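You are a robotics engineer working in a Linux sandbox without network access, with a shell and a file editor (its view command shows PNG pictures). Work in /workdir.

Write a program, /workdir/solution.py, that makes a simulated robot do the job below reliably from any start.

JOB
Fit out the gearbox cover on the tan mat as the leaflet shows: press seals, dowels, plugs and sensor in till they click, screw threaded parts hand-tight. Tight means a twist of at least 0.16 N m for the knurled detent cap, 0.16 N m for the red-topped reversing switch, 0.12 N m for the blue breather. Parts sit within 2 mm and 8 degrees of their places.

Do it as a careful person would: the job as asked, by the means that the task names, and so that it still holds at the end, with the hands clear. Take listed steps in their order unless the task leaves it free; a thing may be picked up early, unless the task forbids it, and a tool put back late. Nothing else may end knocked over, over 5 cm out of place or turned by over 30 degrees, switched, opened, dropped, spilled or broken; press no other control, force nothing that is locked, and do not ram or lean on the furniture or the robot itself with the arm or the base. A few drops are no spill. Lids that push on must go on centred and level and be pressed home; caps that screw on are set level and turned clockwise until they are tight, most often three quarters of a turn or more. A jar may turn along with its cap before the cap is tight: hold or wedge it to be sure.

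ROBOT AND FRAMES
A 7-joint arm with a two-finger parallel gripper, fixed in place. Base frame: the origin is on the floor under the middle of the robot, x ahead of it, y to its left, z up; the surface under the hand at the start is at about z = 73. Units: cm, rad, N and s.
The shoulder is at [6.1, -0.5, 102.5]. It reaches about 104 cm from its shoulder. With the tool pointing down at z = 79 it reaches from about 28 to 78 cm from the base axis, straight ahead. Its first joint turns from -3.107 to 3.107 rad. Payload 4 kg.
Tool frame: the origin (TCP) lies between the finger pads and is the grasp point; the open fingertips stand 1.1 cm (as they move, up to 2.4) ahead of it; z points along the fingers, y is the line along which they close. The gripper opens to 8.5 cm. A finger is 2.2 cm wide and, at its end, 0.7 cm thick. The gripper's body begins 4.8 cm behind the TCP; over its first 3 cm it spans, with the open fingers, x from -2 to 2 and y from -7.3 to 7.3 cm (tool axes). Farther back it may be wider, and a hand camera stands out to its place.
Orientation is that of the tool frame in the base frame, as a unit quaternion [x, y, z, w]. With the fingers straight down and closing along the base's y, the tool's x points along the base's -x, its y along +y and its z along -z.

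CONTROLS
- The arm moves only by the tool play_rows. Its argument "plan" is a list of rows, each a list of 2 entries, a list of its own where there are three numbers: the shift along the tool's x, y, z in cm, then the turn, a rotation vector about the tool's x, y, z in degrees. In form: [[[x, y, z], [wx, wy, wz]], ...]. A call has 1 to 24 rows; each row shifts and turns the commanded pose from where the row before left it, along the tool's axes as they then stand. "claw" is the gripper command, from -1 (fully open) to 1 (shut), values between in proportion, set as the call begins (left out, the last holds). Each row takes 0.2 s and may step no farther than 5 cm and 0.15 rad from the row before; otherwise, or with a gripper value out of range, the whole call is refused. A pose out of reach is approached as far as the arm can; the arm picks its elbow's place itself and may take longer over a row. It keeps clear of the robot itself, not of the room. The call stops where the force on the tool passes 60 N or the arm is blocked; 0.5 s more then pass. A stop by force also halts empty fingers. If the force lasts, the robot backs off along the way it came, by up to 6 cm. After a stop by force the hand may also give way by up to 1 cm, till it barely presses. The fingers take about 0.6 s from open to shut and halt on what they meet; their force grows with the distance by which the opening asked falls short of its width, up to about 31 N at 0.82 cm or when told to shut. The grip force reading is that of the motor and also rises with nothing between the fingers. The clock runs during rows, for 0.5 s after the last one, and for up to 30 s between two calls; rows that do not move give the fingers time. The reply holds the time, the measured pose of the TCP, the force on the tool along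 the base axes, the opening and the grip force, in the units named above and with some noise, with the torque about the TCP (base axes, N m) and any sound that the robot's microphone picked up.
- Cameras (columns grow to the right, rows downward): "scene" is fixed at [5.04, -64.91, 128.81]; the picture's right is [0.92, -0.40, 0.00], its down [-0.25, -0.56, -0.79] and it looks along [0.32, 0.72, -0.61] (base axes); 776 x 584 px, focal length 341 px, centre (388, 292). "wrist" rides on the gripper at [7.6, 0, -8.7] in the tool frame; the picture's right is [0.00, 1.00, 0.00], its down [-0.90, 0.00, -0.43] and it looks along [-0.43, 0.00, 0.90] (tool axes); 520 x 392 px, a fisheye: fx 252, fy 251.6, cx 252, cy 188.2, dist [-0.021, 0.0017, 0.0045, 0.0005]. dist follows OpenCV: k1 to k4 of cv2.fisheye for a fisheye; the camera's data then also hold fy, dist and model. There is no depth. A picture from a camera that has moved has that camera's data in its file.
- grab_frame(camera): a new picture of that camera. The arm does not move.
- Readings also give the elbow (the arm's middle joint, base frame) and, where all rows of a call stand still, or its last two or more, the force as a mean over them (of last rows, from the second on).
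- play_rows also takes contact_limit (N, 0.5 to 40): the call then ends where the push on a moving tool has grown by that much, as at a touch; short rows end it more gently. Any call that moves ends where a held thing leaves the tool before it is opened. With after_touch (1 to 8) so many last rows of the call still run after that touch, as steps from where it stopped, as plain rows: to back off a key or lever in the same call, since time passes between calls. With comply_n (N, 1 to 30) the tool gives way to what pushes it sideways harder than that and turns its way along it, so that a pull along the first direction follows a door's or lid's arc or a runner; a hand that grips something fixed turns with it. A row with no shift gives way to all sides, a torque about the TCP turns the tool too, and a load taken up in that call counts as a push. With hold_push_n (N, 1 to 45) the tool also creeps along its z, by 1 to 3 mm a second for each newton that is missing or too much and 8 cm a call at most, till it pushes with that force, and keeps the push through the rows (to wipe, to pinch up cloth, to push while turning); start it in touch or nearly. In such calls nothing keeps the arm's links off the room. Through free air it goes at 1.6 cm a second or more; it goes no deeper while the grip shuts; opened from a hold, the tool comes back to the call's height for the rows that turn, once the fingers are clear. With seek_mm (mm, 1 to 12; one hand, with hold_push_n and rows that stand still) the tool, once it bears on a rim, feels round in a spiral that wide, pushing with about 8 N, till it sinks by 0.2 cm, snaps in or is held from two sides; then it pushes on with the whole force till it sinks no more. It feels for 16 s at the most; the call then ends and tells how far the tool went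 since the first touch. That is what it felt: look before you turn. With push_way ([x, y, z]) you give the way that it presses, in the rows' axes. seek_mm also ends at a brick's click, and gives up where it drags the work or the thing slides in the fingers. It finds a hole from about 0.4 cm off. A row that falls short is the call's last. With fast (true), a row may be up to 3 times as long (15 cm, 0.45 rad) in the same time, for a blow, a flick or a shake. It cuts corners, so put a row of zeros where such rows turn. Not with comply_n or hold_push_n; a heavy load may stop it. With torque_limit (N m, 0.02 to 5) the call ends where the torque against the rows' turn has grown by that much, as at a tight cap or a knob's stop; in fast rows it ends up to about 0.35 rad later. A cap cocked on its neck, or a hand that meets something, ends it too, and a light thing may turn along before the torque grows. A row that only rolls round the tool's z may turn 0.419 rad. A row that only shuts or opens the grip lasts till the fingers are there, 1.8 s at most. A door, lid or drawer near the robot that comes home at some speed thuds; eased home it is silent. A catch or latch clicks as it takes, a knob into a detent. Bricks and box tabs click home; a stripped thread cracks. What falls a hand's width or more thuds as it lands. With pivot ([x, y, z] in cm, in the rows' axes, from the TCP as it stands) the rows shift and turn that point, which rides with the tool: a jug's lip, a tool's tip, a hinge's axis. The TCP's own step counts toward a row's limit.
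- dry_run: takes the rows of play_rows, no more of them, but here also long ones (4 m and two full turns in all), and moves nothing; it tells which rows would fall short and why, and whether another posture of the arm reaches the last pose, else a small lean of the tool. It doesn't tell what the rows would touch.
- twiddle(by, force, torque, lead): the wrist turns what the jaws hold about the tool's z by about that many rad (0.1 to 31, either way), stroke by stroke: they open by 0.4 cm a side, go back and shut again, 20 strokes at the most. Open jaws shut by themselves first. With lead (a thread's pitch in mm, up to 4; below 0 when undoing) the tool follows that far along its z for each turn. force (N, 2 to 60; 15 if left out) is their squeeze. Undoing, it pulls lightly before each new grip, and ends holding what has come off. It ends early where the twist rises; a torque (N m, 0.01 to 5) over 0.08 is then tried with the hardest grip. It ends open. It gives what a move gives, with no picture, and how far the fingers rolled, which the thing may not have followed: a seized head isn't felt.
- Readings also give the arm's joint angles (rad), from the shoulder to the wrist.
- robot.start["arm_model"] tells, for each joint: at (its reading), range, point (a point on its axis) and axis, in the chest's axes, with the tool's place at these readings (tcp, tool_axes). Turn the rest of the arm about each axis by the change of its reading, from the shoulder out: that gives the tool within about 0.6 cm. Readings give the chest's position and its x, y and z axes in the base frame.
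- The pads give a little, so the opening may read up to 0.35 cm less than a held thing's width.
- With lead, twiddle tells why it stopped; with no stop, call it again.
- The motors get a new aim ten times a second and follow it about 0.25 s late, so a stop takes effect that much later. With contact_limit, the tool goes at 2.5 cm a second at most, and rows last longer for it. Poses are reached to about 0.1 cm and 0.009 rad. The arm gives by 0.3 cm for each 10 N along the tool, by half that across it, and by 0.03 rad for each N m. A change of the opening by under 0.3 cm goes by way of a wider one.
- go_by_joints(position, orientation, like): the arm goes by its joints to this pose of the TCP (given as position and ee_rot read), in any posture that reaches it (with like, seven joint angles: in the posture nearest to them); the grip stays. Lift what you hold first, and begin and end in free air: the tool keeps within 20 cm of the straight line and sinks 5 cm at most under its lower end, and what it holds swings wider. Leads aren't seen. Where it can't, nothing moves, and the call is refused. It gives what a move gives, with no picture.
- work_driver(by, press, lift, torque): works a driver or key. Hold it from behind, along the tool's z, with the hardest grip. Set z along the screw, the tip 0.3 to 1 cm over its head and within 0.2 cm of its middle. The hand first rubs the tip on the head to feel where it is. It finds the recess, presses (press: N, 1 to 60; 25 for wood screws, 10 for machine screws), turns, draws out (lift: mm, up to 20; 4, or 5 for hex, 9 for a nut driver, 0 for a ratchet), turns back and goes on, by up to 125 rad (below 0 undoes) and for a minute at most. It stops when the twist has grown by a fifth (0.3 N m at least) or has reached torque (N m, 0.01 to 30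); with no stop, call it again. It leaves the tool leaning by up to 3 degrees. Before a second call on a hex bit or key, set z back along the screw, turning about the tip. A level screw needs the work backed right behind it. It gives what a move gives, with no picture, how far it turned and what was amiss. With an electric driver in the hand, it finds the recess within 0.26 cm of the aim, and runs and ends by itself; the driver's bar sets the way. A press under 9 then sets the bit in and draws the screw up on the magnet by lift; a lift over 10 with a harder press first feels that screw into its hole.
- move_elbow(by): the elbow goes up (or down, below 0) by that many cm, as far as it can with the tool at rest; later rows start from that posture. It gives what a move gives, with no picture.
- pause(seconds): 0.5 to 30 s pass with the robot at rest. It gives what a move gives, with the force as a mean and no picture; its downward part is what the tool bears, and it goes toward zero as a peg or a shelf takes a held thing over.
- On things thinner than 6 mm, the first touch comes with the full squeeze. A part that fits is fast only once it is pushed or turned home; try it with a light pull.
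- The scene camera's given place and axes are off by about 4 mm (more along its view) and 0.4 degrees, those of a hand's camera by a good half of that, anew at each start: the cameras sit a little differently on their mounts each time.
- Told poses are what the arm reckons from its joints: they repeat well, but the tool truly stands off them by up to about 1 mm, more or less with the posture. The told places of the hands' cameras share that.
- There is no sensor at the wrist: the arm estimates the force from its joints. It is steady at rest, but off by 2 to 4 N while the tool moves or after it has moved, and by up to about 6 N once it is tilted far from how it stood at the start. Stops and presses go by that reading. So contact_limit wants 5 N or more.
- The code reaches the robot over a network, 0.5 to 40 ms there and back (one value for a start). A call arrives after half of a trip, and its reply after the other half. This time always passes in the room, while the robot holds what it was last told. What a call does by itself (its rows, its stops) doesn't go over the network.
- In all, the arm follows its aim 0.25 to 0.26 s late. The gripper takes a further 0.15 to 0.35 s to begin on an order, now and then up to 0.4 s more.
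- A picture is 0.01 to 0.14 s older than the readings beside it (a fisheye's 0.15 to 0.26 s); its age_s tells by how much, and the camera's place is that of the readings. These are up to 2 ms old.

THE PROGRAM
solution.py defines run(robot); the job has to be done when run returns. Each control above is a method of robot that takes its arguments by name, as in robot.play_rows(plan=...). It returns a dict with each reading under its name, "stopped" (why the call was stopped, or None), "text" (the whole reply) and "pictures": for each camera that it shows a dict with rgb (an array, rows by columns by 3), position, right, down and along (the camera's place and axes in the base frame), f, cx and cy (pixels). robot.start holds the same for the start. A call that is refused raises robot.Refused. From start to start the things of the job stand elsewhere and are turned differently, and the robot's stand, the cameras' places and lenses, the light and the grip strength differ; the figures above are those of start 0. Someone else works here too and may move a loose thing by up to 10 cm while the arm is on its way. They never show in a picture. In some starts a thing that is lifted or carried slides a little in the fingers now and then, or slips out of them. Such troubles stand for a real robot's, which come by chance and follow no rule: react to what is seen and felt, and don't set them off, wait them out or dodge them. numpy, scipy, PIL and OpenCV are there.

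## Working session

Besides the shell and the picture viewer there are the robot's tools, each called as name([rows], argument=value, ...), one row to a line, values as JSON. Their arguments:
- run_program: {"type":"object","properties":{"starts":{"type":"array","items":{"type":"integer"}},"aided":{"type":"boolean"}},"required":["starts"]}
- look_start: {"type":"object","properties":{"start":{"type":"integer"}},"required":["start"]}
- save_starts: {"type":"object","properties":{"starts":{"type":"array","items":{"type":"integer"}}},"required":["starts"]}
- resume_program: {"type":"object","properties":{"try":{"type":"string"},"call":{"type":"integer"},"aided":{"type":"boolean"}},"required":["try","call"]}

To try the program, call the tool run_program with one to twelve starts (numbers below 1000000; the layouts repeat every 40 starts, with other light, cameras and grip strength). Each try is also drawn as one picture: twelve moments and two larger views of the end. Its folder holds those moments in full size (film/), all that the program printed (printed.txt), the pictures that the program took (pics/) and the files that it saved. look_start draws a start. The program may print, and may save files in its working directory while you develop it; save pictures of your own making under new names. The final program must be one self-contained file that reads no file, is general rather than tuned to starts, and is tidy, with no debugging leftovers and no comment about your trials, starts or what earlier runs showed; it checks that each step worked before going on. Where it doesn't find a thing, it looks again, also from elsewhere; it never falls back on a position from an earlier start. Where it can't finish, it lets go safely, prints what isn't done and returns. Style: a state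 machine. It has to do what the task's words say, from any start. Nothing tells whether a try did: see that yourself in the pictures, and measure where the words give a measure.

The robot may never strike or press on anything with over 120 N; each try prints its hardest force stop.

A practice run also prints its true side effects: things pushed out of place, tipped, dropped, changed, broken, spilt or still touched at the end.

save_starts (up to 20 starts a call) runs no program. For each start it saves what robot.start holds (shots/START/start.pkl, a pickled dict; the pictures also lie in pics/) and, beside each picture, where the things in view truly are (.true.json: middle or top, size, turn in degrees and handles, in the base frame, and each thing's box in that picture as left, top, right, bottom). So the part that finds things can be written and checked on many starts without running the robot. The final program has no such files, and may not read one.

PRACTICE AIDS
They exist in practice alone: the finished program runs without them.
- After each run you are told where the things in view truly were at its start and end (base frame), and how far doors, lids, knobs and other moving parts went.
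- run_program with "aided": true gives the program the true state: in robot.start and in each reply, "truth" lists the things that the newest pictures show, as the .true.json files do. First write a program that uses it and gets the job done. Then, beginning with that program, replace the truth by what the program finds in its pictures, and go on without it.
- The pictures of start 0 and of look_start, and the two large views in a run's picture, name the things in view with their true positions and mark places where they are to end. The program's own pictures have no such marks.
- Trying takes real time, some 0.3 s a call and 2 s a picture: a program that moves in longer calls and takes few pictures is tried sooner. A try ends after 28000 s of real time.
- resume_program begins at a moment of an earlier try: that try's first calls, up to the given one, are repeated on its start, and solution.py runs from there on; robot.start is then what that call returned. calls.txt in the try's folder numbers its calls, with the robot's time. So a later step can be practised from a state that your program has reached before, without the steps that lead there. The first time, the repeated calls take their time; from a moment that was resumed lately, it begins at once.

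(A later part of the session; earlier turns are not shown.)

```bash
cd /workdir && cat src/50_job.py
```

```text
# ---------------------------------------------------------------- the job

COVER_VIEWS = (((-1, -7, 77), 19, -1.5), ((-1, 7, 77), 19, -1.5), ((-2, 0, 77), 25, 0.0),
               ((-1, 7, 77), 19, 1.5), ((-1, -7, 77), 19, 1.5))
MAT_VIEWS = tuple(((x, y, TABLE), 28, 0.0) for x, y in ((16, 30), (-10, 26), (-15, 0), (-10, -26), (14, -29)))
CLOSE_VIEWS = tuple(((x, y, TABLE), 22, swivel) for x, y, swivel in (
    (22, 30, -0.4), (6, 28, 0.5), (-12, 30, 0.5), (-14, 12, -0.8), (-14, -8, 0.8), (-14, -28, -0.5),
    (0, -17, 0.6), (4, -30, -0.5), (22, -29, 0.4), (10, -7, 0.0), (10, 8, 0.0)))
TOUCH = 6
PRESSES = (14, 26, 40)
MAX_TRIES = 20
THREAD_LEAD = 1.5


class Job:
    """A state machine: each state does one thing, checks it and returns the next state."""

    def __init__(self, robot):
        self.robot, self.arm = robot, Arm(robot)
        self.mount = np.zeros(6)
        self.station, self.bare_views, self.bare_with = None, [], []
        self.todo, self.undone = list(STEPS), []
        self.step = self.part = self.inspected = self.grip = None
        self.trusted = []
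        self.held = self.target = self.released = None
        self.tries = self.searches = self.offers = self.refusals = 0
        self.fast = self.failed = False

    def run(self):
        state = self.find_cover
        while state:
            try:
                state = state()
            except self.robot.Refused as refusal:
                state = self.recover(refusal)

    # ------------------------------------------------------------ tools of the states

    def look(self):
        return View(self.robot.grab_frame(camera="wrist")["pictures"]["wrist"], self.arm, self.mount)

    def move(self, *poses, **options):
        """A move through free air, taken up again once if it is stopped with an empty hand."""
        return self.arm.go(*poses, **options) or (not self.held and self.arm.go(poses[-1], **options))

    def travel(self, goal, opening=None, rest=0):
        load = self.held.part.corners if self.held else None
        path = self.station.route(self.arm.pose, goal, max(self.arm.opening, opening or 0), load)
        self.move(*path, step=2.2 if self.held else 4.5, opening=opening, rest=rest)
        return np.linalg.norm(self.arm.point - goal.point) < 1.5

    def straighten(self, slack):
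        """Brings the arm back to its plain posture if its elbow or wrist has wandered farther than the slack."""
        arm = self.arm
        if max(abs(arm.joints[2]), abs(arm.joints[4]), 1.1 - arm.joints[5]) > slack:
            rest = at_height(SHOULDER + 42 * flat(bearing_of(self.station.cover.origin)), 104)
            self.travel(Pose(rest, arm.pose.heading, 0.0))
            arm.unfold(rest)

    def look_from(self, pose):
        self.straighten(0.8)
        self.travel(pose, FULL_OPENING, rest=2)
        return self.look()

    def tour(self, sights):
        """Pictures of points in the cover's frame, each from a distance and with a swivel."""
        station = self.station
        poses = [station.viewpoint(station.cover.to_base(point), *rest) for point, *rest in sights]
        return [self.look_from(pose) for pose in poses if pose]

    def scenes(self, sights):
        return [Scene(view, self.station) for view in self.tour(sights)]

    def scenes_round(self, point):
        x, y, _ = self.station.cover.to_local(point)
        return self.scenes([((x + off, y, TABLE), 22, swivel) for off, swivel in ((2, -1.0), (-2, 1.0))])

    def missing(self):
        """The kinds that are still needed and whose place is not known."""
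        kinds = [step.kind for step in self.todo]
        for part in self.station.loose:
            if part.kind in kinds:
                kinds.remove(part.kind)
        return kinds

    def review(self, scenes):
        """Forgets the parts that have left their places on the mat; True if all are there."""
        loose, gone = self.station.loose, []
        for part in (part for part in loose if part.on_mat):
            for scene in scenes:
                scene.explain([other for other in loose if other is not part])
            near = [scene for scene in scenes if scene.shows_well(part)]
            if near and not still_there(best_shift(near, part, level_grid(0.4, 0.1))):
                gone.append(part)
        self.station.loose = [part for part in loose if part not in gone]
        return not gone

    def take_stock(self, scenes):
        self.review(scenes)
        if self.step and self.step.kind in self.missing():
            self.station.loose += filter(None, [find_fallen(scenes, self.station, self.step.kind)])
        self.station.loose += find_parts(scenes, self.station, self.missing())

    def holding(self):
        arm, held = self.arm, self.held
        return arm.squeeze > 0.7 if held.kind in SOFT else arm.opening > min(0.5 * held.width, 0.6)

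    def close_on(self, kind, width):
        """Shuts the jaws, only lightly on rubber."""
        self.arm.wait(3, opening=width - 1.1 if kind in SOFT else 0.0)

    def foot_height(self):
        return self.held.at(self.arm.pose).foot[2]

    def feel_down(self, pose, depth, force, step=0.2):
        """From a pose straight down till the push has grown by the force; True at a touch."""
        return not self.arm.go(shifted(pose, -depth * UP), step=step, contact_limit=force)

    def let_go(self, play=0.9):
        """Opens a little and draws the hand back."""
        self.arm.wait(3, opening=self.held.width + play if self.held else None)
        self.held = None
        self.arm.back_off(2.0, 1.0)
        self.move(within_reach(backed(self.arm.pose, 2)), step=2.0)

    # ------------------------------------------------------------ getting to know the station

    def find_cover(self):
        arm = self.arm
        cover, score = search_cover(View(self.robot.start["pictures"]["wrist"], arm, self.mount))
        first = bearing_of(cover.origin) if score > 0.5 else 0.4
        arm.go(within_reach(arm.pose._replace(point=at_height(arm.point, 110))), opening=FULL_OPENING)
        arm.unfold(at_height(SHOULDER + 40 * flat(first), 110))
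        for bearing in first + np.array([0, -0.5, -1.0, -1.5, 0.5, 1.0]):
            arm.go(Pose(at_height(SHOULDER + 54 * flat(bearing), 106), bearing, 0.25), rest=2)
            view = self.look()
            cover, score = search_cover(view)
            if score > 0.6:
                cover, self.mount, _ = fit_cover([view], cover, self.mount)
                self.station = Station(cover)
                return self.survey
        return self.finish

    def survey(self):
        self.bare_views = self.tour(COVER_VIEWS)
        views = self.bare_views + self.tour(MAT_VIEWS)
        cover, self.mount, error = fit_cover(views, self.station.cover, self.mount)
        if error > 0.5:
            self.tries += 1
            return self.find_cover if self.tries < 3 else self.finish
        self.station = Station(cover)
        leaflet = find_leaflet([Scene(view, self.station) for view in views], cover)
        if leaflet:
            self.station.place_leaflet(*leaflet)
        self.take_stock([Scene(view, self.station) for view in views])
        if self.missing():
            self.take_stock(self.scenes(CLOSE_VIEWS))
        self.trusted = list(self.station.loose)
        return self.next_step

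    def search(self):
        """Looks for what has gone: round the hand and on the cover, then ever more widely."""
        station = self.station
        scenes = self.scenes_round(self.arm.point)
        compared = [Scene(self.look_from(view.pose), station, view, self.bare_with) for view in self.bare_views]
        self.searches += 1
        self.take_stock(scenes + compared + (self.scenes(MAT_VIEWS) if self.searches % 3 == 0 else []))
        for sights in (MAT_VIEWS, CLOSE_VIEWS):
            if self.missing():
                self.take_stock(self.scenes(sights) + compared)
        if not any(part.kind is self.step.kind for part in station.loose):
            return self.give_up("it was not found")
        return self.approach

    def inspect(self):
        """Looks closely at a part that does not stand as it should, from two sides."""
        station, part = self.station, self.part
        scenes = self.scenes_round(part.middle)
        station.loose = [other for other in station.loose if other is not part]
        self.inspected = find_fallen(scenes, station, part.kind)
        if not self.inspected:
            return self.search
        station.loose.append(self.inspected)
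        return self.approach

    # ------------------------------------------------------------ one step of the leaflet

    def next_step(self):
        if not self.todo:
            return self.finish
        if self.step and self.step.kind is SMALL_SEAL:
            self.bare_views, self.bare_with = self.tour(COVER_VIEWS), list(self.station.fitted)
        self.step, self.station.shunned = self.todo[0], []
        self.tries = self.searches = 0
        if any(step.bore == self.step.bore for step, _ in self.undone):
            return self.give_up("the part below it is not in")
        return self.approach

    def approach(self):
        """Chooses a part and a grip, and looks at the part from just before the grip."""
        self.tries += 1
        if self.tries > MAX_TRIES:
            return self.give_up("it took too many tries")
        station = self.station
        parts = [part for part in station.loose if part.kind is self.step.kind]
        if not parts:
            return self.search
        parts = [part for part in parts if not part.on_mat] or parts
        grips = [(best_grip(station, part, self.step), part) for part in parts]
        self.grip, self.part = min(grips, key=lambda option: option[0].cost if option[0] else np.inf)
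        part = self.part
        doubtful = not part.standing or not self.grip or (part.kind.turnover and part not in self.trusted)
        if part.on_mat and doubtful and part is not self.inspected:
            return self.inspect
        self.straighten(0.5)
        if not self.grip:
            return self.sweep
        if not self.travel(backed(self.grip.pose, STAND_OFF), self.grip.opening, rest=2):
            station.shunned.append(self.grip.pose)
            self.straighten(0.0)
            return self.approach
        if not part.on_mat:
            return self.pick
        scene = Scene(self.look(), station)
        station.loose.remove(part)
        scene.explain(station.loose)
        self.part = self.inspected = refine([scene], part, 1.0)
        if not still_there(self.part):
            return self.search
        station.loose.append(self.part)
        if not self.review([scene]):
            return self.search
        self.grip = best_grip(station, self.part, self.step)
        if not self.grip or np.linalg.norm(self.part.middle - part.middle) > 0.55:
            return self.approach
        return self.pick

    def sweep(self):
        """Pushes a part out of a tight spot with the shut fingers."""
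        arm, plan = self.arm, best_sweep(self.station, self.part)
        if not plan:
            return self.give_up("the hand has no room to take it")
        pose, shift = plan
        self.station.shunned.append(pose)
        self.travel(within_reach(shifted(pose, 3 * UP)), 0.0)
        if arm.go(shifted(pose, 2.5 * UP), pose, step=0.5, contact_limit=8):
            arm.go(shifted(pose, shift), step=0.4, contact_limit=12)
        arm.go(shifted(arm.pose, -0.3 * shift / np.linalg.norm(shift)), within_reach(shifted(arm.pose, 3 * UP)), step=1.0)
        self.station.loose.remove(self.part)
        return self.search

    def pick(self):
        """Grips the part, checks its width and lifts it."""
        arm, station, part, grip = self.arm, self.station, self.part, self.grip
        self.travel(backed(grip.pose, 4), grip.opening)
        arm.go(backed(grip.pose, 2.2), step=2.0)
        if arm.go(grip.pose, step=0.5, contact_limit=10):
            arm.settle(grip.pose)
        station.loose.remove(part)
        station.shunned.append(grip.pose)
        if np.linalg.norm(arm.point - grip.pose.point) > 0.6:
            self.let_go()
            return self.search
        arm.sounds.clear()
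        self.fast = self.failed = False
        self.close_on(part.kind, grip.width)
        self.held = Held(grip.part, arm.pose, grip.width)
        self.held.centre()
        if not self.holding() or (part.standing and part.kind not in SOFT and abs(arm.opening - grip.width) > 0.35):
            stub = part.kind is PLUG and abs(arm.opening - np.ptp(PLUG.stack[0].outline)) < 0.2
            self.let_go(grip.opening - grip.width)
            if not stub:
                return self.search
            self.inspected = part.flipped()
            station.loose.append(self.inspected)
            return self.approach
        if part.kind not in SOFT:
            self.held.width = arm.opening
        if np.linalg.norm((part.middle - bore_centre(station.cover, self.step.bore))[:2]) < 1:
            self.target = grip.pose
            return self.take_out
        arm.go(shifted(arm.pose, 1.0 * UP), within_reach(shifted(arm.pose, 3.0 * UP)), step=1.0)
        if not self.holding():
            return self.lost
        station.shunned.pop()
        return self.carry if grip.final and placing(station, self.held, self.step) else self.set_down

    def set_down(self):
        """Puts the part on a free spot, standing if it can, to take it again with a better grip."""
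        pose = resting_place(self.station, self.held, self.part.foot)
        self.travel(within_reach(shifted(pose, 2.5 * UP)))
        if not self.holding():
            return self.lost
        part = self.held.at(pose)
        upright = abs(part.axes[2, 2]) > 0.98
        if self.arm.go(shifted(pose, (0.6 if upright else 0.3) * UP), step=0.5, contact_limit=8) and upright:
            self.feel_down(pose, 0.0 if self.held.kind in SOFT else 0.15, 5, step=0.1)
        self.let_go(1.2)
        self.part = resting(part.kind, at_height(part.middle, TABLE), turn_z(azimuth(part.axes[:, 0])))
        self.station.loose.append(self.part)
        if not self.grip.part.standing or self.failed:
            return self.inspect
        self.trusted.append(self.part)
        return self.approach

    def lost(self):
        self.held = None
        self.arm.wait(5)
        self.move(within_reach(shifted(self.arm.pose, 3 * UP)))
        return self.search

    def carry(self):
        """Takes the part to just above its bore."""
        step = self.step
        self.target, self.offers = placing(self.station, self.held, step), 0
        self.travel(within_reach(shifted(self.target, (step.entry - step.set + 2.5) * UP)), rest=1)
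        return self.set_in if self.holding() else self.lost

    def set_in(self):
        """Lowers the part into its bore, feeling for the bore if it lands on the rim."""
        arm, step, target = self.arm, self.step, self.target
        above = shifted(target, (step.entry - step.set + 0.35) * UP)
        if arm.go(above, step=0.5, contact_limit=8):
            arm.settle(above)
        if not self.holding():
            return self.lost
        if step.kind in SOFT:
            arm.wait(2, opening=self.held.width - 0.6)
            circling = [shifted(target, 0.18 * flat(k * np.pi / 4) + 0.45 * max(1 - k / 8, 0) * UP) for k in range(17)]
            arm.go(*circling, target, step=0.14)
        else:
            self.feel_down(target, 0.3 if step.finish == "screw" else 0.0, TOUCH, step=0.15)
            if not self.entered():
                arm.wait(2, hold_push_n=9, seek_mm=6, push_way=(-UP @ arm.axes).tolist())
            if not self.entered():
                return self.take_out
        if step.finish == "screw":
            return self.start_thread
        self.released = arm.pose, self.held
        self.let_go(0.7)
        return self.press

    def entered(self):
        step = self.step
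        deep_enough = BORES[step.bore].rim - 0.35 if step.finish == "slip" else step.set + 0.25
        return self.arm.heard("snap") or self.foot_height() < deep_enough

    def press(self):
        """Presses the part home with the fingertips and checks its height by touch."""
        arm, step = self.arm, self.step
        height = max([step.seat + step.kind.length] + [part.post[3] for part in self.station.at_bore(step.bore)])
        top = at_height(bore_centre(self.station.cover, step.bore), height)
        opening = step.kind.width - 1.6 if step.kind.width > 2 else 0.0
        pose = working_pose(self.station, top, opening, step.bore)
        above = shifted(pose, (step.set - step.seat + 0.8) * UP)
        self.move(within_reach(shifted(above, 1.5 * UP)), opening=opening)
        if arm.go(above, step=0.5, contact_limit=8):
            arm.settle(above, 0.1)
        for force in PRESSES if step.finish == "click" else (TOUCH,):
            self.feel_down(pose, 0.35 + 0.035 * force, force, step=0.12)
            excess = arm.point[2] - pose.point[2]
            clicked = step.finish != "click" or arm.heard("snap") or (self.fast and abs(excess) < 0.25)
            arm.go(shifted(pose, (max(excess, 0) + 0.3) * UP))
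            if clicked or not -0.25 < excess < step.entry - step.seat - 0.15:
                break
        self.move(within_reach(backed(above, 3)))
        if clicked and (abs(excess) < 0.25 or step.finish == "click"):
            return self.done
        return self.search if excess < -0.25 else self.retake

    def start_thread(self):
        """Turns the part a little under a light push; a light pull tells whether its thread has caught."""
        arm = self.arm
        arm.play([[[0.0, 0.0, 0.0], [0.0, 0.0, 10.0]]] * 7, hold_push_n=6)
        height = arm.point[2]
        arm.back_off(1.6, 0.15, contact_limit=12)
        if arm.point[2] < height + 0.3:
            return self.screw
        self.offers += 1
        return self.set_in if self.offers < 3 else self.take_out

    def screw(self):
        """Turns the part in till the twist is reached."""
        arm = self.arm
        for _ in range(3):
            arm.read(self.robot.twiddle(by=24.0, lead=THREAD_LEAD, torque=self.step.twist))
            if arm.stopped:
                break
        self.released = self.target._replace(point=arm.point), self.held
        tight = "torque asked" in (arm.stopped or "")
        self.let_go(1.2)
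        return self.press if tight else self.retake

    def retake(self):
        """Grips a part that does not sit right where the hand left it, and unscrews it if need be."""
        arm, (pose, held) = self.arm, self.released
        self.travel(within_reach(backed(pose, 3)), held.width + 1.0)
        arm.go(pose, step=0.4, contact_limit=8)
        for _ in range(2 if self.step.finish == "screw" else 0):
            arm.read(self.robot.twiddle(by=-24.0, lead=-THREAD_LEAD))
            if arm.stopped:
                break
        self.close_on(held.kind, held.width)
        self.held = held
        return self.take_out

    def take_out(self):
        """Lifts a part that did not go in, to take it anew from the mat."""
        arm, height = self.arm, self.arm.point[2]
        rise = max(self.step.entry + 2.5 - self.foot_height(), 2.0)
        arm.go(within_reach(shifted(arm.pose, rise * UP)), step=0.4, contact_limit=15)
        if not self.holding():
            return self.lost
        self.failed = True
        return self.set_down if arm.point[2] > height + 0.8 else self.stuck

    def stuck(self):
        """A part that a pull does not lift has caught in its bore; it is driven home from there."""
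        self.tries += 3
        self.fast = True
        if self.step.finish == "screw" and self.tries <= MAX_TRIES:
            return self.screw
        self.released = self.arm.pose, self.held
        self.let_go()
        return self.press if self.tries <= MAX_TRIES else self.give_up("it is stuck in its bore")

    def done(self):
        step, cover = self.todo.pop(0), self.station.cover
        foot = at_height(bore_centre(cover, step.bore), step.seat)
        self.station.fitted.append(Part(step.kind, foot, turn_z(cover.angle + np.pi)))
        return self.next_step

    # ------------------------------------------------------------ ending

    def give_up(self, why):
        self.undone.append((self.todo.pop(0), why))
        return self.next_step

    def recover(self, refusal):
        self.refusals += 1
        if self.refusals > 5 or not self.step:
            print(f"The robot refused a call: {refusal}")
            return self.finish if self.refusals < 8 else None
        return self.set_down if self.held else self.approach

    def finish(self):
        self.arm.go(within_reach(self.arm.pose._replace(point=at_height(self.arm.point, max(self.arm.point[2], 95)))))
        for step, why in self.undone + [(step, "the cover was not found") for step in self.todo]:
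            print(f"Not done: {step.kind.name} ({step.bore}): {why}.")
        if not self.undone and not self.todo:
            print("All parts are fitted.")


def run(robot):
    Job(robot).run()
```

```bash
cd /workdir && cat src/30_vision.py src/35_search.py
```

```text
# ---------------------------------------------------------------- seeing parts

# Each surface's colour against the mat's, as three clouds. A cloud is its share, then the
# mean and the spread of lightness, redness and blueness.
COLOURS = {
    "mat": ((0.62, 0.10, 0.00, 0.00, 0.05, 0.02, 0.02),
            (0.35, 0.10, 0.00, 0.00, 0.05, 0.02, 0.02),
            (0.03, -0.13, 0.00, 0.00, 0.10, 0.02, 0.02)),
    "bench": ((0.66, 0.30, -0.02, 0.22, 0.06, 0.02, 0.02),
              (0.19, 0.15, -0.01, 0.08, 0.05, 0.02, 0.03),
              (0.15, 0.22, -0.01, 0.14, 0.06, 0.02, 0.03)),
    "beyond": ((0.44, -0.14, -0.01, 0.25, 0.14, 0.02, 0.03),
               (0.29, -0.07, -0.29, 0.06, 0.06, 0.02, 0.02),
               (0.27, -0.68, -0.01, 0.12, 0.36, 0.02, 0.07)),
    "fixture": ((0.49, 0.44, -0.03, 0.22, 0.22, 0.02, 0.03),
                (0.39, -0.16, -0.01, 0.07, 0.25, 0.02, 0.12),
                (0.12, -0.14, -0.08, -0.39, 0.19, 0.03, 0.10)),
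    "steel": ((0.59, -0.03, -0.01, 0.12, 0.20, 0.02, 0.07),
              (0.23, 0.50, -0.03, 0.19, 0.23, 0.03, 0.04),
              (0.18, -0.36, 0.13, 0.13, 0.20, 0.11, 0.04)),
    "mirror": ((0.74, -0.12, 0.00, 0.00, 0.13, 0.02, 0.04),
               (0.18, 0.03, -0.01, 0.11, 0.14, 0.02, 0.05),
               (0.08, 0.37, -0.03, 0.18, 0.17, 0.04, 0.04)),
    "stem": ((0.45, 0.00, 0.00, 0.04, 0.11, 0.02, 0.06),
             (0.30, 0.23, -0.02, 0.19, 0.24, 0.02, 0.04),
             (0.25, -0.30, 0.00, 0.11, 0.15, 0.02, 0.07)),
    "cage": ((0.63, -0.19, -0.02, 0.13, 0.34, 0.02, 0.08),
             (0.26, -0.14, -0.04, -0.10, 0.32, 0.02, 0.08),
             (0.11, 0.49, -0.08, 0.01, 0.14, 0.04, 0.13)),
    "black": ((0.63, -0.50, -0.01, 0.01, 0.33, 0.02, 0.05),
              (0.25, -0.41, -0.01, 0.16, 0.21, 0.02, 0.03),
              (0.12, -1.12, -0.02, 0.08, 0.18, 0.03, 0.04)),
    "grey": ((0.50, 0.50, -0.02, 0.23, 0.13, 0.02, 0.02),
             (0.29, 0.04, -0.01, 0.18, 0.25, 0.02, 0.03),
             (0.21, -0.23, 0.00, 0.11, 0.34, 0.02, 0.05)),
    "brown": ((0.64, -0.21, 0.28, 0.06, 0.16, 0.03, 0.02),
              (0.19, -0.19, 0.09, 0.03, 0.18, 0.07, 0.04),
              (0.17, -0.79, 0.22, -0.01, 0.17, 0.06, 0.03)),
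    "green": ((0.37, -0.33, -0.20, -0.07, 0.34, 0.10, 0.06),
              (0.37, -0.56, -0.49, -0.22, 0.26, 0.07, 0.04),
              (0.26, -0.54, -0.66, -0.32, 0.21, 0.06, 0.04)),
    "knurl": ((0.68, -0.37, 0.02, -0.28, 0.10, 0.02, 0.07),
              (0.27, -0.14, 0.01, -0.07, 0.11, 0.02, 0.06),
              (0.05, 0.00, -0.05, -0.18, 0.12, 0.03, 0.06)),
    "brass": ((0.70, -0.12, -0.05, -0.22, 0.21, 0.03, 0.06),
              (0.17, 0.42, -0.15, -0.13, 0.13, 0.04, 0.08),
              (0.12, 0.52, -0.07, 0.19, 0.09, 0.03, 0.07)),
    "blue": ((0.45, -0.08, 0.07, 0.78, 0.10, 0.02, 0.07),
             (0.42, -0.14, 0.07, 0.48, 0.29, 0.02, 0.12),
             (0.13, -0.07, 0.02, 0.14, 0.19, 0.02, 0.09)),
    "red": ((0.41, -0.02, 0.25, 0.11, 0.30, 0.15, 0.05),
            (0.39, -0.11, 0.67, 0.09, 0.11, 0.08, 0.03),
            (0.20, -0.47, 0.56, 0.05, 0.14, 0.12, 0.03)),
    "yellow": ((0.45, 0.14, -0.11, -0.34, 0.10, 0.04, 0.10),
               (0.30, -0.19, -0.03, -0.17, 0.22, 0.03, 0.11),
               (0.26, -0.26, -0.09, -0.46, 0.17, 0.03, 0.09)),
    "cup": ((0.57, 0.01, -0.11, -0.45, 0.15, 0.02, 0.06),
            (0.22, 0.15, -0.09, -0.26, 0.10, 0.05, 0.06),
            (0.21, -0.50, -0.10, -0.58, 0.17, 0.03, 0.09)),
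}
TELLING = ("brown", "green", "blue", "red")
EDGE_WEIGHT = 20.0
ANY_COLOUR = 2.5
DOUBT = 1.0
CHANGE = 1.0
SAME_COLOUR = np.float32([0.1, 0.03, 0.04])


def window(image, corner, size):
    """A piece of an image, zero beyond its border."""
    return cv2.warpAffine(image, np.float32([[1, 0, -corner[0]], [0, 1, -corner[1]]]), tuple(size),
                          flags=cv2.INTER_NEAREST)


def paint(canvas, view, part, corner=0, scale=1):
    """Draws a part, far prisms first, each face with a value of its own; gives the values' looks."""
    def fill(points, look):
        looks.append(look)
        pixels = ((view.project(points) - corner + 0.5) * scale - 0.5) * 16
        cv2.fillConvexPoly(canvas, cv2.convexHull(pixels.round().astype(np.int32)), len(looks) - 1, shift=4)

    looks = ["hole"]
    level = (view.eye - part.foot) @ part.axes[:, 2]
    for prism in sorted(part.kind.stack, key=lambda p: -abs((p.low + p.high) / 2 - level)):
        fill(np.vstack([part.place(prism.outline, z) for z in (prism.low, prism.high)]), prism.wall)
        if not prism.low < level < prism.high:
            z, marks = (prism.high, prism.above) if level > prism.low else (prism.low, prism.below)
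            if prism.face != prism.wall:
                fill(part.place(prism.outline, z), prism.face)
            for radius, look in marks:
                fill(part.place(radius * CIRCLE, z), look)
    return looks


def silhouette(view, parts):
    """The pixels that the parts cover, and those next to them."""
    canvas = np.zeros(view.grey.shape, np.uint8)
    for part in parts:
        paint(canvas, view, part)
    return cv2.dilate(canvas, np.ones((5, 5), np.uint8)) > 0


def edges(layers, soften):
    """The layers' edges as vectors at twice their angle, so that the sign of a step doesn't count."""
    slopes = [cv2.Sobel(layer, -1, 1, 0, scale=0.125) + 1j * cv2.Sobel(layer, -1, 0, 1, scale=0.125)
              for layer in layers]
    doubled = sum(slope * slope for slope in slopes)
    doubled = doubled / (np.sqrt(abs(doubled)) + 1e-6) / (np.sqrt(abs(doubled)) * soften + 1)
    return np.dstack([doubled.real, doubled.imag]).astype(np.float32)


class Scene:
    """A view in colours relative to the mat's, with the odds of each look at each pixel.

    The cover and the rack are left out, unless there is an earlier view from the same place to
    compare with; fitted parts are left out, but for those that it shows too.
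    """

    def __init__(self, view, station, earlier=None, shown=()):
        self.view, self.known = view, {}
        rows, columns = view.grey.shape
        pixels = np.stack(np.meshgrid(np.arange(columns), np.arange(rows)), -1)
        table = view.on_level(pixels, TABLE)
        local = station.cover.to_local(table)
        covered = silhouette(view, station.bosses + list(shown))
        for solid in station.fixtures:
            covered |= solid.hides(view.eye, table, 0.2)
        free = (view.free > 0) & ~silhouette(view, [part for part in station.fitted if part not in shown])
        self.uncovered = free & ~covered
        self.usable = free & ~station.leaflet.hides(view.eye, table, 0.3)
        self.open = self.uncovered & self.usable
        self.colours = self.relative(self.uncovered & inside(local, *MAT, 0.5))
        grounds = {"mat": inside(local, *MAT, -0.3) & ~covered,
                   "bench": ~inside(local, *MAT, 0.3) & inside(local, *BENCH, -0.4) & ~covered,
                   "beyond": ~inside(local, *BENCH, 0.4) & ~covered, "fixture": covered}
        self.ground = np.max([np.where(where, self.likelihood(name), 0) for name, where in grounds.items()], 0)
        light, red, blue = np.moveaxis(self.colours, 2, 0)
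        self.edges = edges([light, 2 * red, 2 * blue], 5.0)
        self.changed = np.zeros((rows, columns), bool)
        if earlier:
            pixels = earlier.project(view.on_level(pixels, CASTING[2] + 0.4))
            bare = covered & self.usable & earlier.sees(pixels)
            self.compare(sample(Scene(earlier, station).colours, pixels), bare)
        self.ground = np.maximum(self.ground, ANY_COLOUR)
        self.edges *= self.open[..., None]
        self.explain([])

    def compare(self, before, bare):
        """Takes the colours that these pixels had before as their ground."""
        near = np.ones((3, 3), np.uint8)
        off = np.maximum(cv2.erode(before, near) - self.colours, self.colours - cv2.dilate(before, near))
        off = np.square(np.maximum(off, 0) / SAME_COLOUR).sum(-1)
        self.ground = np.where(bare, -np.log(SAME_COLOUR.prod() * (1 + off / 7) ** 5), self.ground)
        self.edges[bare & (cv2.dilate(off, near) < 3)] = 0
        self.open = self.open | bare
        self.changed = bare & (cv2.morphologyEx(off, cv2.MORPH_CLOSE, np.ones((5, 5), np.uint8)) > 8)

    def relative(self, on_mat):
        """Lightness, redness and blueness against the mat nearby."""
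        rgb = cv2.GaussianBlur(self.view.rgb, (0, 0), 0.6) + 1
        hue = np.log(rgb[..., [0, 2]] / rgb[..., [1]])
        tan = on_mat & (hue[..., 0] > 0.06) & (hue[..., 1] < -0.15)
        tan = tan if tan.any() else on_mat | True
        weight = np.float32(on_mat & (np.linalg.norm(hue - np.median(hue[tan], 0), axis=2) < 0.11))
        mat = ((cv2.GaussianBlur(rgb * weight[..., None], (0, 0), 14) + 1e-3 * np.median(rgb[tan], 0))
               / (cv2.GaussianBlur(weight, (0, 0), 14) + 1e-3)[..., None])
        red, green, blue = np.moveaxis(rgb / mat, 2, 0)
        light = (red + green + blue) / 3
        return np.stack([np.log(light + 0.1), (red - green + (blue - green) / 3) / (light + 0.2),
                         (blue - green) / (light + 0.2)], -1)

    def likelihood(self, name):
        total = 0
        for cloud in np.float32(COLOURS[name]):
            off = np.square((self.colours - cloud[1:4]) / cloud[4:]).sum(-1)
            total = total + cloud[0] / cloud[4:].prod() * (1 + off / 7) ** -5
        return np.log(total + 1e-2)

    def odds(self, look):
        """Log odds of a look against the ground; before a fixture only a telling colour counts."""
        if look not in self.known:
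            odds = np.clip(self.likelihood(look) - self.ground, -3, 3) - DOUBT
            odds = np.where(self.changed, np.maximum(odds, CHANGE), odds)
            self.known[look] = np.float32(np.where(self.open, odds, np.maximum(odds, 0) * (look in TELLING)))
        return self.known[look]

    def explain(self, parts):
        """Keeps the pixels of these parts out of further matches."""
        self.unexplained = np.float32(self.usable & ~silhouette(self.view, parts))

    def oddities(self, kinds):
        """The unexplained pixels that look like one of these kinds."""
        looks = set().union(*(kind.looks for kind in kinds)) - {"hole"}
        return np.float32(np.max([self.odds(look) for look in looks], 0) > 1) * self.unexplained

    def shows(self, point, steepness=0.6):
        ray, (column, row) = point - self.view.eye, self.view.project(point)
        return -ray[2] > steepness * np.linalg.norm(ray) and -20 < column < 540 and -20 < row < 330

    def shows_well(self, part):
        clear = sample(self.unexplained * self.open, self.view.project(part.corners)).mean()
        return self.shows(part.middle, 0.7) and clear > 0.7 and np.linalg.norm(part.middle - self.view.eye) < 36

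    def match(self, part, shifts, by_colour=True):
        """For the part at each of the shifts: how well it fits, and the pixels that it would show."""
        view = self.view
        pixels = view.project(part.corners)
        corner = np.floor(pixels.min(0)).astype(int) - 2
        size = np.ceil(pixels.max(0)).astype(int) + 3 - corner
        canvas = np.zeros(3 * size[::-1], np.uint8)
        looks = paint(canvas, view, part, corner, 3)
        layers = {value: cv2.resize(np.float32(canvas == value), tuple(size), interpolation=cv2.INTER_AREA)
                  for value in np.flatnonzero(np.bincount(canvas.ravel()))}
        moves = view.project(part.middle + shifts) - view.project(part.middle)
        low = np.floor(moves.min(0)).astype(int) - 2
        span = np.ceil(moves.max(0)).astype(int) + 2 - low

        unexplained = window(self.unexplained, corner + low, size + span)

        def correlate(image, layer):
            piece = (window(image, corner + low, size + span).T * unexplained.T).T
            return cv2.matchTemplate(piece, layer, cv2.TM_CCORR)

        fit = EDGE_WEIGHT * correlate(self.edges, edges(layers.values(), 0.0))
        fit += sum(correlate(self.odds(looks[value]), layer) for value, layer in layers.items()
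                   if by_colour and looks[value] != "hole")
        shown = correlate(self.open.view(np.uint8), 1 - layers[0])
        return sample(np.dstack([fit, shown]), moves - low, cv2.INTER_CUBIC).T


def find_leaflet(scenes, cover):
    """The front middle and turn of the leaflet's white stand, in the cover's frame."""
    front, side = np.arange(-20.0, 21, 2), np.arange(0.5, 16, 1.0)
    edge = np.vstack([np.c_[0 * front, front], np.c_[side, 0 * side + LEAFLET_HALF], np.c_[side, 0 * side - LEAFLET_HALF]])
    inward = np.repeat([[0.5, 0], [0, -0.5], [0, 0.5]], [len(front), len(side), len(side)], 0)
    places = box_points((8, 17), (-12, 12), (TABLE, TABLE), 0.25)[::2]
    best = (0.0, None)
    for angle in np.radians(np.arange(-7, 7.5, 1.0)):
        total = 0
        for scene in scenes:
            whiteness = np.where(scene.uncovered, np.clip(scene.colours[..., 2] / 0.15, 0, 1), np.nan)
            sides = [np.c_[edge + way * inward, 0 * edge[:, 0]] @ turn_z(angle).T for way in (1, -1)]
            inner, outer = (sample(whiteness, scene.view.project(cover.to_base(places[:, None] + s))) for s in sides)
            total = total + np.nansum(inner - outer, 1)
        best = max(best, (total.max(), (*places[total.argmax(), :2], angle)), key=lambda option: option[0])
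    return best[1] if best[0] > 15 else None


def resting(kind, point, axes):
    """A part with these axes that rests on the level of the point, its middle above it."""
    part = Part(kind, np.zeros(3), axes)
    return part.moved(point - at_height(part.middle, part.floor))


def pointing(azimuth, slope, roll):
    return Rotation.from_euler("ZYZ", [azimuth, np.pi / 2 - slope, roll]).as_matrix()


def stances(kind, upright):
    """The axes with which a part can rest on the mat: standing, or else lying and on its head."""
    if upright:
        return [turn_z(a) for a in np.radians(np.arange(0, {SENSOR: 360, SWITCH: 60}.get(kind, 1), 30))]
    rolls = (-np.pi / 2, np.pi / 2, np.pi) if kind is SENSOR else (np.pi / 6,)
    turns = np.radians(np.arange(0, 180 if kind.reversible else 360, 22.5))
    lying = [pointing(turn, slope, roll) for turn in turns for slope in kind.rests for roll in rolls]
    topsy = not kind.reversible and kind not in (PLUNGER, SENSOR)
    return lying + [axes @ np.diag([1, -1, -1]) for axes in stances(kind, True) if topsy]


def attitudes(kind):
    """Axes in all directions, for a part that has fallen onto something."""
    rolls = np.arange(6) * np.pi / 3 if kind is SENSOR else [0.0]
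    slopes = np.radians(np.arange(0 if kind.reversible else -90, 91, 22.5))
    return [pointing(turn, slope, roll) for slope in slopes for roll in rolls
            for turn in np.linspace(0, 2 * np.pi, int(14 * np.cos(slope)) + 1, endpoint=False)]


def best_shift(scenes, part, shifts):
    fit, shown = sum(scene.match(part, shifts) for scene in scenes)
    best = fit.argmax()
    return part.moved(shifts[best], float(fit[best]), float(shown[best]))


def refine(scenes, part, reach=0.6):
    """Fits a part's place closely, and its turn about the vertical where that shows."""
    part = best_shift(scenes, part, level_grid(reach, 0.1))
    if part.kind.flats or abs(part.axes[2, 2]) < 0.95:
        for step in np.radians([16, 8, 4, 2]):
            turned = [part.turned(angle, part.middle) for angle in (-step, 0, step)]
            part = max((best_shift(scenes, p, level_grid(0.4, 0.05)) for p in turned), key=lambda p: p.score)
    return best_shift(scenes, part, level_grid(0.16, 0.02))


def best_stance(scenes, kind, place, upright, reach):
    """The best match of a kind round a place, or None where no picture shows it."""
    near = [scene for scene in scenes if scene.shows(place)]
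    shifts = level_grid(reach, 0.16)
    tries = [best_shift(near, resting(kind, place, axes), shifts) for axes in stances(kind, upright) if near]
    return max(tries, key=lambda part: part.score, default=None)


def right_way(scenes, part):
    """The part or the same turned over, where its ends differ in edges that only close pictures show."""
    slope = abs(part.axes[2, 2])
    if not part.kind.turnover or (len(part.kind.stack) > 1 and slope < 0.8):
        return part
    ends = sorted((part, refine(scenes, part.flipped(), 0.3)), key=lambda end: -end.axes[2, 2])
    close = [scene for scene in scenes if np.linalg.norm(scene.view.eye - part.middle) < 25]
    up, down = (sum(scene.match(end, np.zeros((1, 3)), False)[0, 0] for scene in close) for end in ends)
    end = ends[int(down > up * part.kind.turnover ** slope)]
    return end.moved(0.0, max(end.score, part.score), end.shown)


def identify(scenes, part):
    """Tells whether a part stands, lies or is on its head, and fits it closely."""
    place = at_height(part.middle, part.floor)
    near = [scene for scene in scenes if scene.shows(place)]
    fits = [refine(near, fit) for fit in (best_stance(near, part.kind, place, up, 1.6) for up in (True, False)) if fit]
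    return right_way(near, max(fits, key=lambda fit: fit.score * (1.05 if fit.standing else 1))) if fits else part


def convincing(part):
    if part is None:
        return False
    return part.score > (max(100, 0.6 * part.shown) if part.on_mat else max(500, 0.8 * part.shown))


def still_there(part):
    return part.score > -0.5 * part.shown


def tumbled(scenes, kind, middle):
    """The best match of a kind near a point, at any height and in any attitude."""
    def cube(reach):
        return box_points(*[(-reach, reach)] * 3, reach / 5)

    def around(middle, axes):
        return Part(kind, middle - axes[:, 2] * kind.length / 2, axes)

    near = [scene for scene in scenes if scene.shows(middle)]
    if len(near) < 2:
        return None
    fits = sorted((best_shift(near, around(middle, axes), cube(1.5)) for axes in attitudes(kind)),
                  key=lambda fit: fit.score)[-3:]
    for step in np.radians([12, 12, 6, 3]):
        spins = Rotation.from_rotvec(step * np.vstack([np.zeros(3), np.eye(3), -np.eye(3)])).as_matrix()
        fits = [max((best_shift(near, around(fit.middle, spin @ fit.axes), cube(0.4)) for spin in spins),
                    key=lambda fit: fit.score) for fit in fits]
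    fit = max(fits, key=lambda fit: fit.score)
    if fit.floor < TABLE + 0.4:
        fit = refine(near, resting(kind, at_height(fit.middle, TABLE), fit.axes))
    return right_way(near, fit)


def odd_points(scenes, station, kind):
    """The points on and round the cover at which most pictures show something like a kind."""
    points = station.cover.to_base(box_points((-13, 14), (-26, 20), (TABLE + 0.7, 80), 0.5))
    oddness = sum(sample(cv2.GaussianBlur(scene.oddities([kind]), (0, 0), 6), scene.view.project(points))
                  for scene in scenes)
    for _ in range(3):
        point = points[oddness.argmax()]
        if oddness.max() > 0.5:
            yield point
        oddness[np.linalg.norm((points - point)[:, :2], axis=1) < 3] = 0


def find_fallen(scenes, station, kind):
    """Finds one part of a kind: on the mat, or where it has fallen onto or against something."""
    found = find_parts(scenes, station, [kind])
    for scene in scenes:
        scene.explain(station.loose)
    points = [part.middle for part in found] + list(odd_points(scenes, station, kind))
    options = found + [tumbled(scenes, kind, point) for point in points]
    options = [part for part in options if convincing(part) and station.can_hold(part)]
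    return max(options, key=lambda part: part.score * (1.15 if part in found else 1), default=None)


def odd_places(scenes, station, kinds):
    """Places on the bench where something unexplained shows."""
    x, y = np.meshgrid(np.arange(*BENCH[0], 0.25), np.arange(*BENCH[1], 0.25))
    points = station.cover.to_base(np.stack([x, y, 0 * x + TABLE + 1], -1))
    oddness = np.zeros(x.shape, np.float32)
    for scene in scenes:
        rays = points - scene.view.eye
        steep = -rays[..., 2] > 0.6 * np.linalg.norm(rays, axis=-1)
        seen = sample(scene.oddities(kinds), scene.view.project(points)) * steep
        oddness = np.maximum(oddness, cv2.GaussianBlur(np.float32(seen), (0, 0), 2))
    places = []
    while oddness.max() > 0.45 and len(places) < 60:
        row, column = np.unravel_index(oddness.argmax(), oddness.shape)
        places.append(at_height(points[row, column], TABLE))
        cv2.circle(oddness, (int(column), int(row)), 11, 0, -1)
    return places


def find_parts(scenes, station, wanted):
    """Finds the wanted kinds, the clearest first, in what the known parts leave unexplained."""
    wanted, found = list(wanted), []

    def propose(kind, place, upright):
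        part = best_stance(scenes, kind, place, upright, 2.9)
        if convincing(part) and station.can_hold(part):
            pool.append((part, place, upright, len(found)))

    for upright in (True, False):
        for scene in scenes:
            scene.explain(station.loose + found)
        pool = []
        for place in odd_places(scenes, station, wanted) if wanted else []:
            for kind in dict.fromkeys(wanted):
                propose(kind, place, upright)
        while pool and wanted:
            pool.sort(key=lambda entry: entry[0].score - 0.5 * entry[0].shown)
            part, place, upright, age = pool.pop()
            if part.kind not in wanted:
                continue
            if all(np.linalg.norm(other.middle - part.middle) > 7 for other in found[age:]):
                found.append(identify(scenes, part))
                wanted.remove(part.kind)
                for scene in scenes:
                    scene.explain(station.loose + found)
            propose(part.kind, place, upright)
    return found
```

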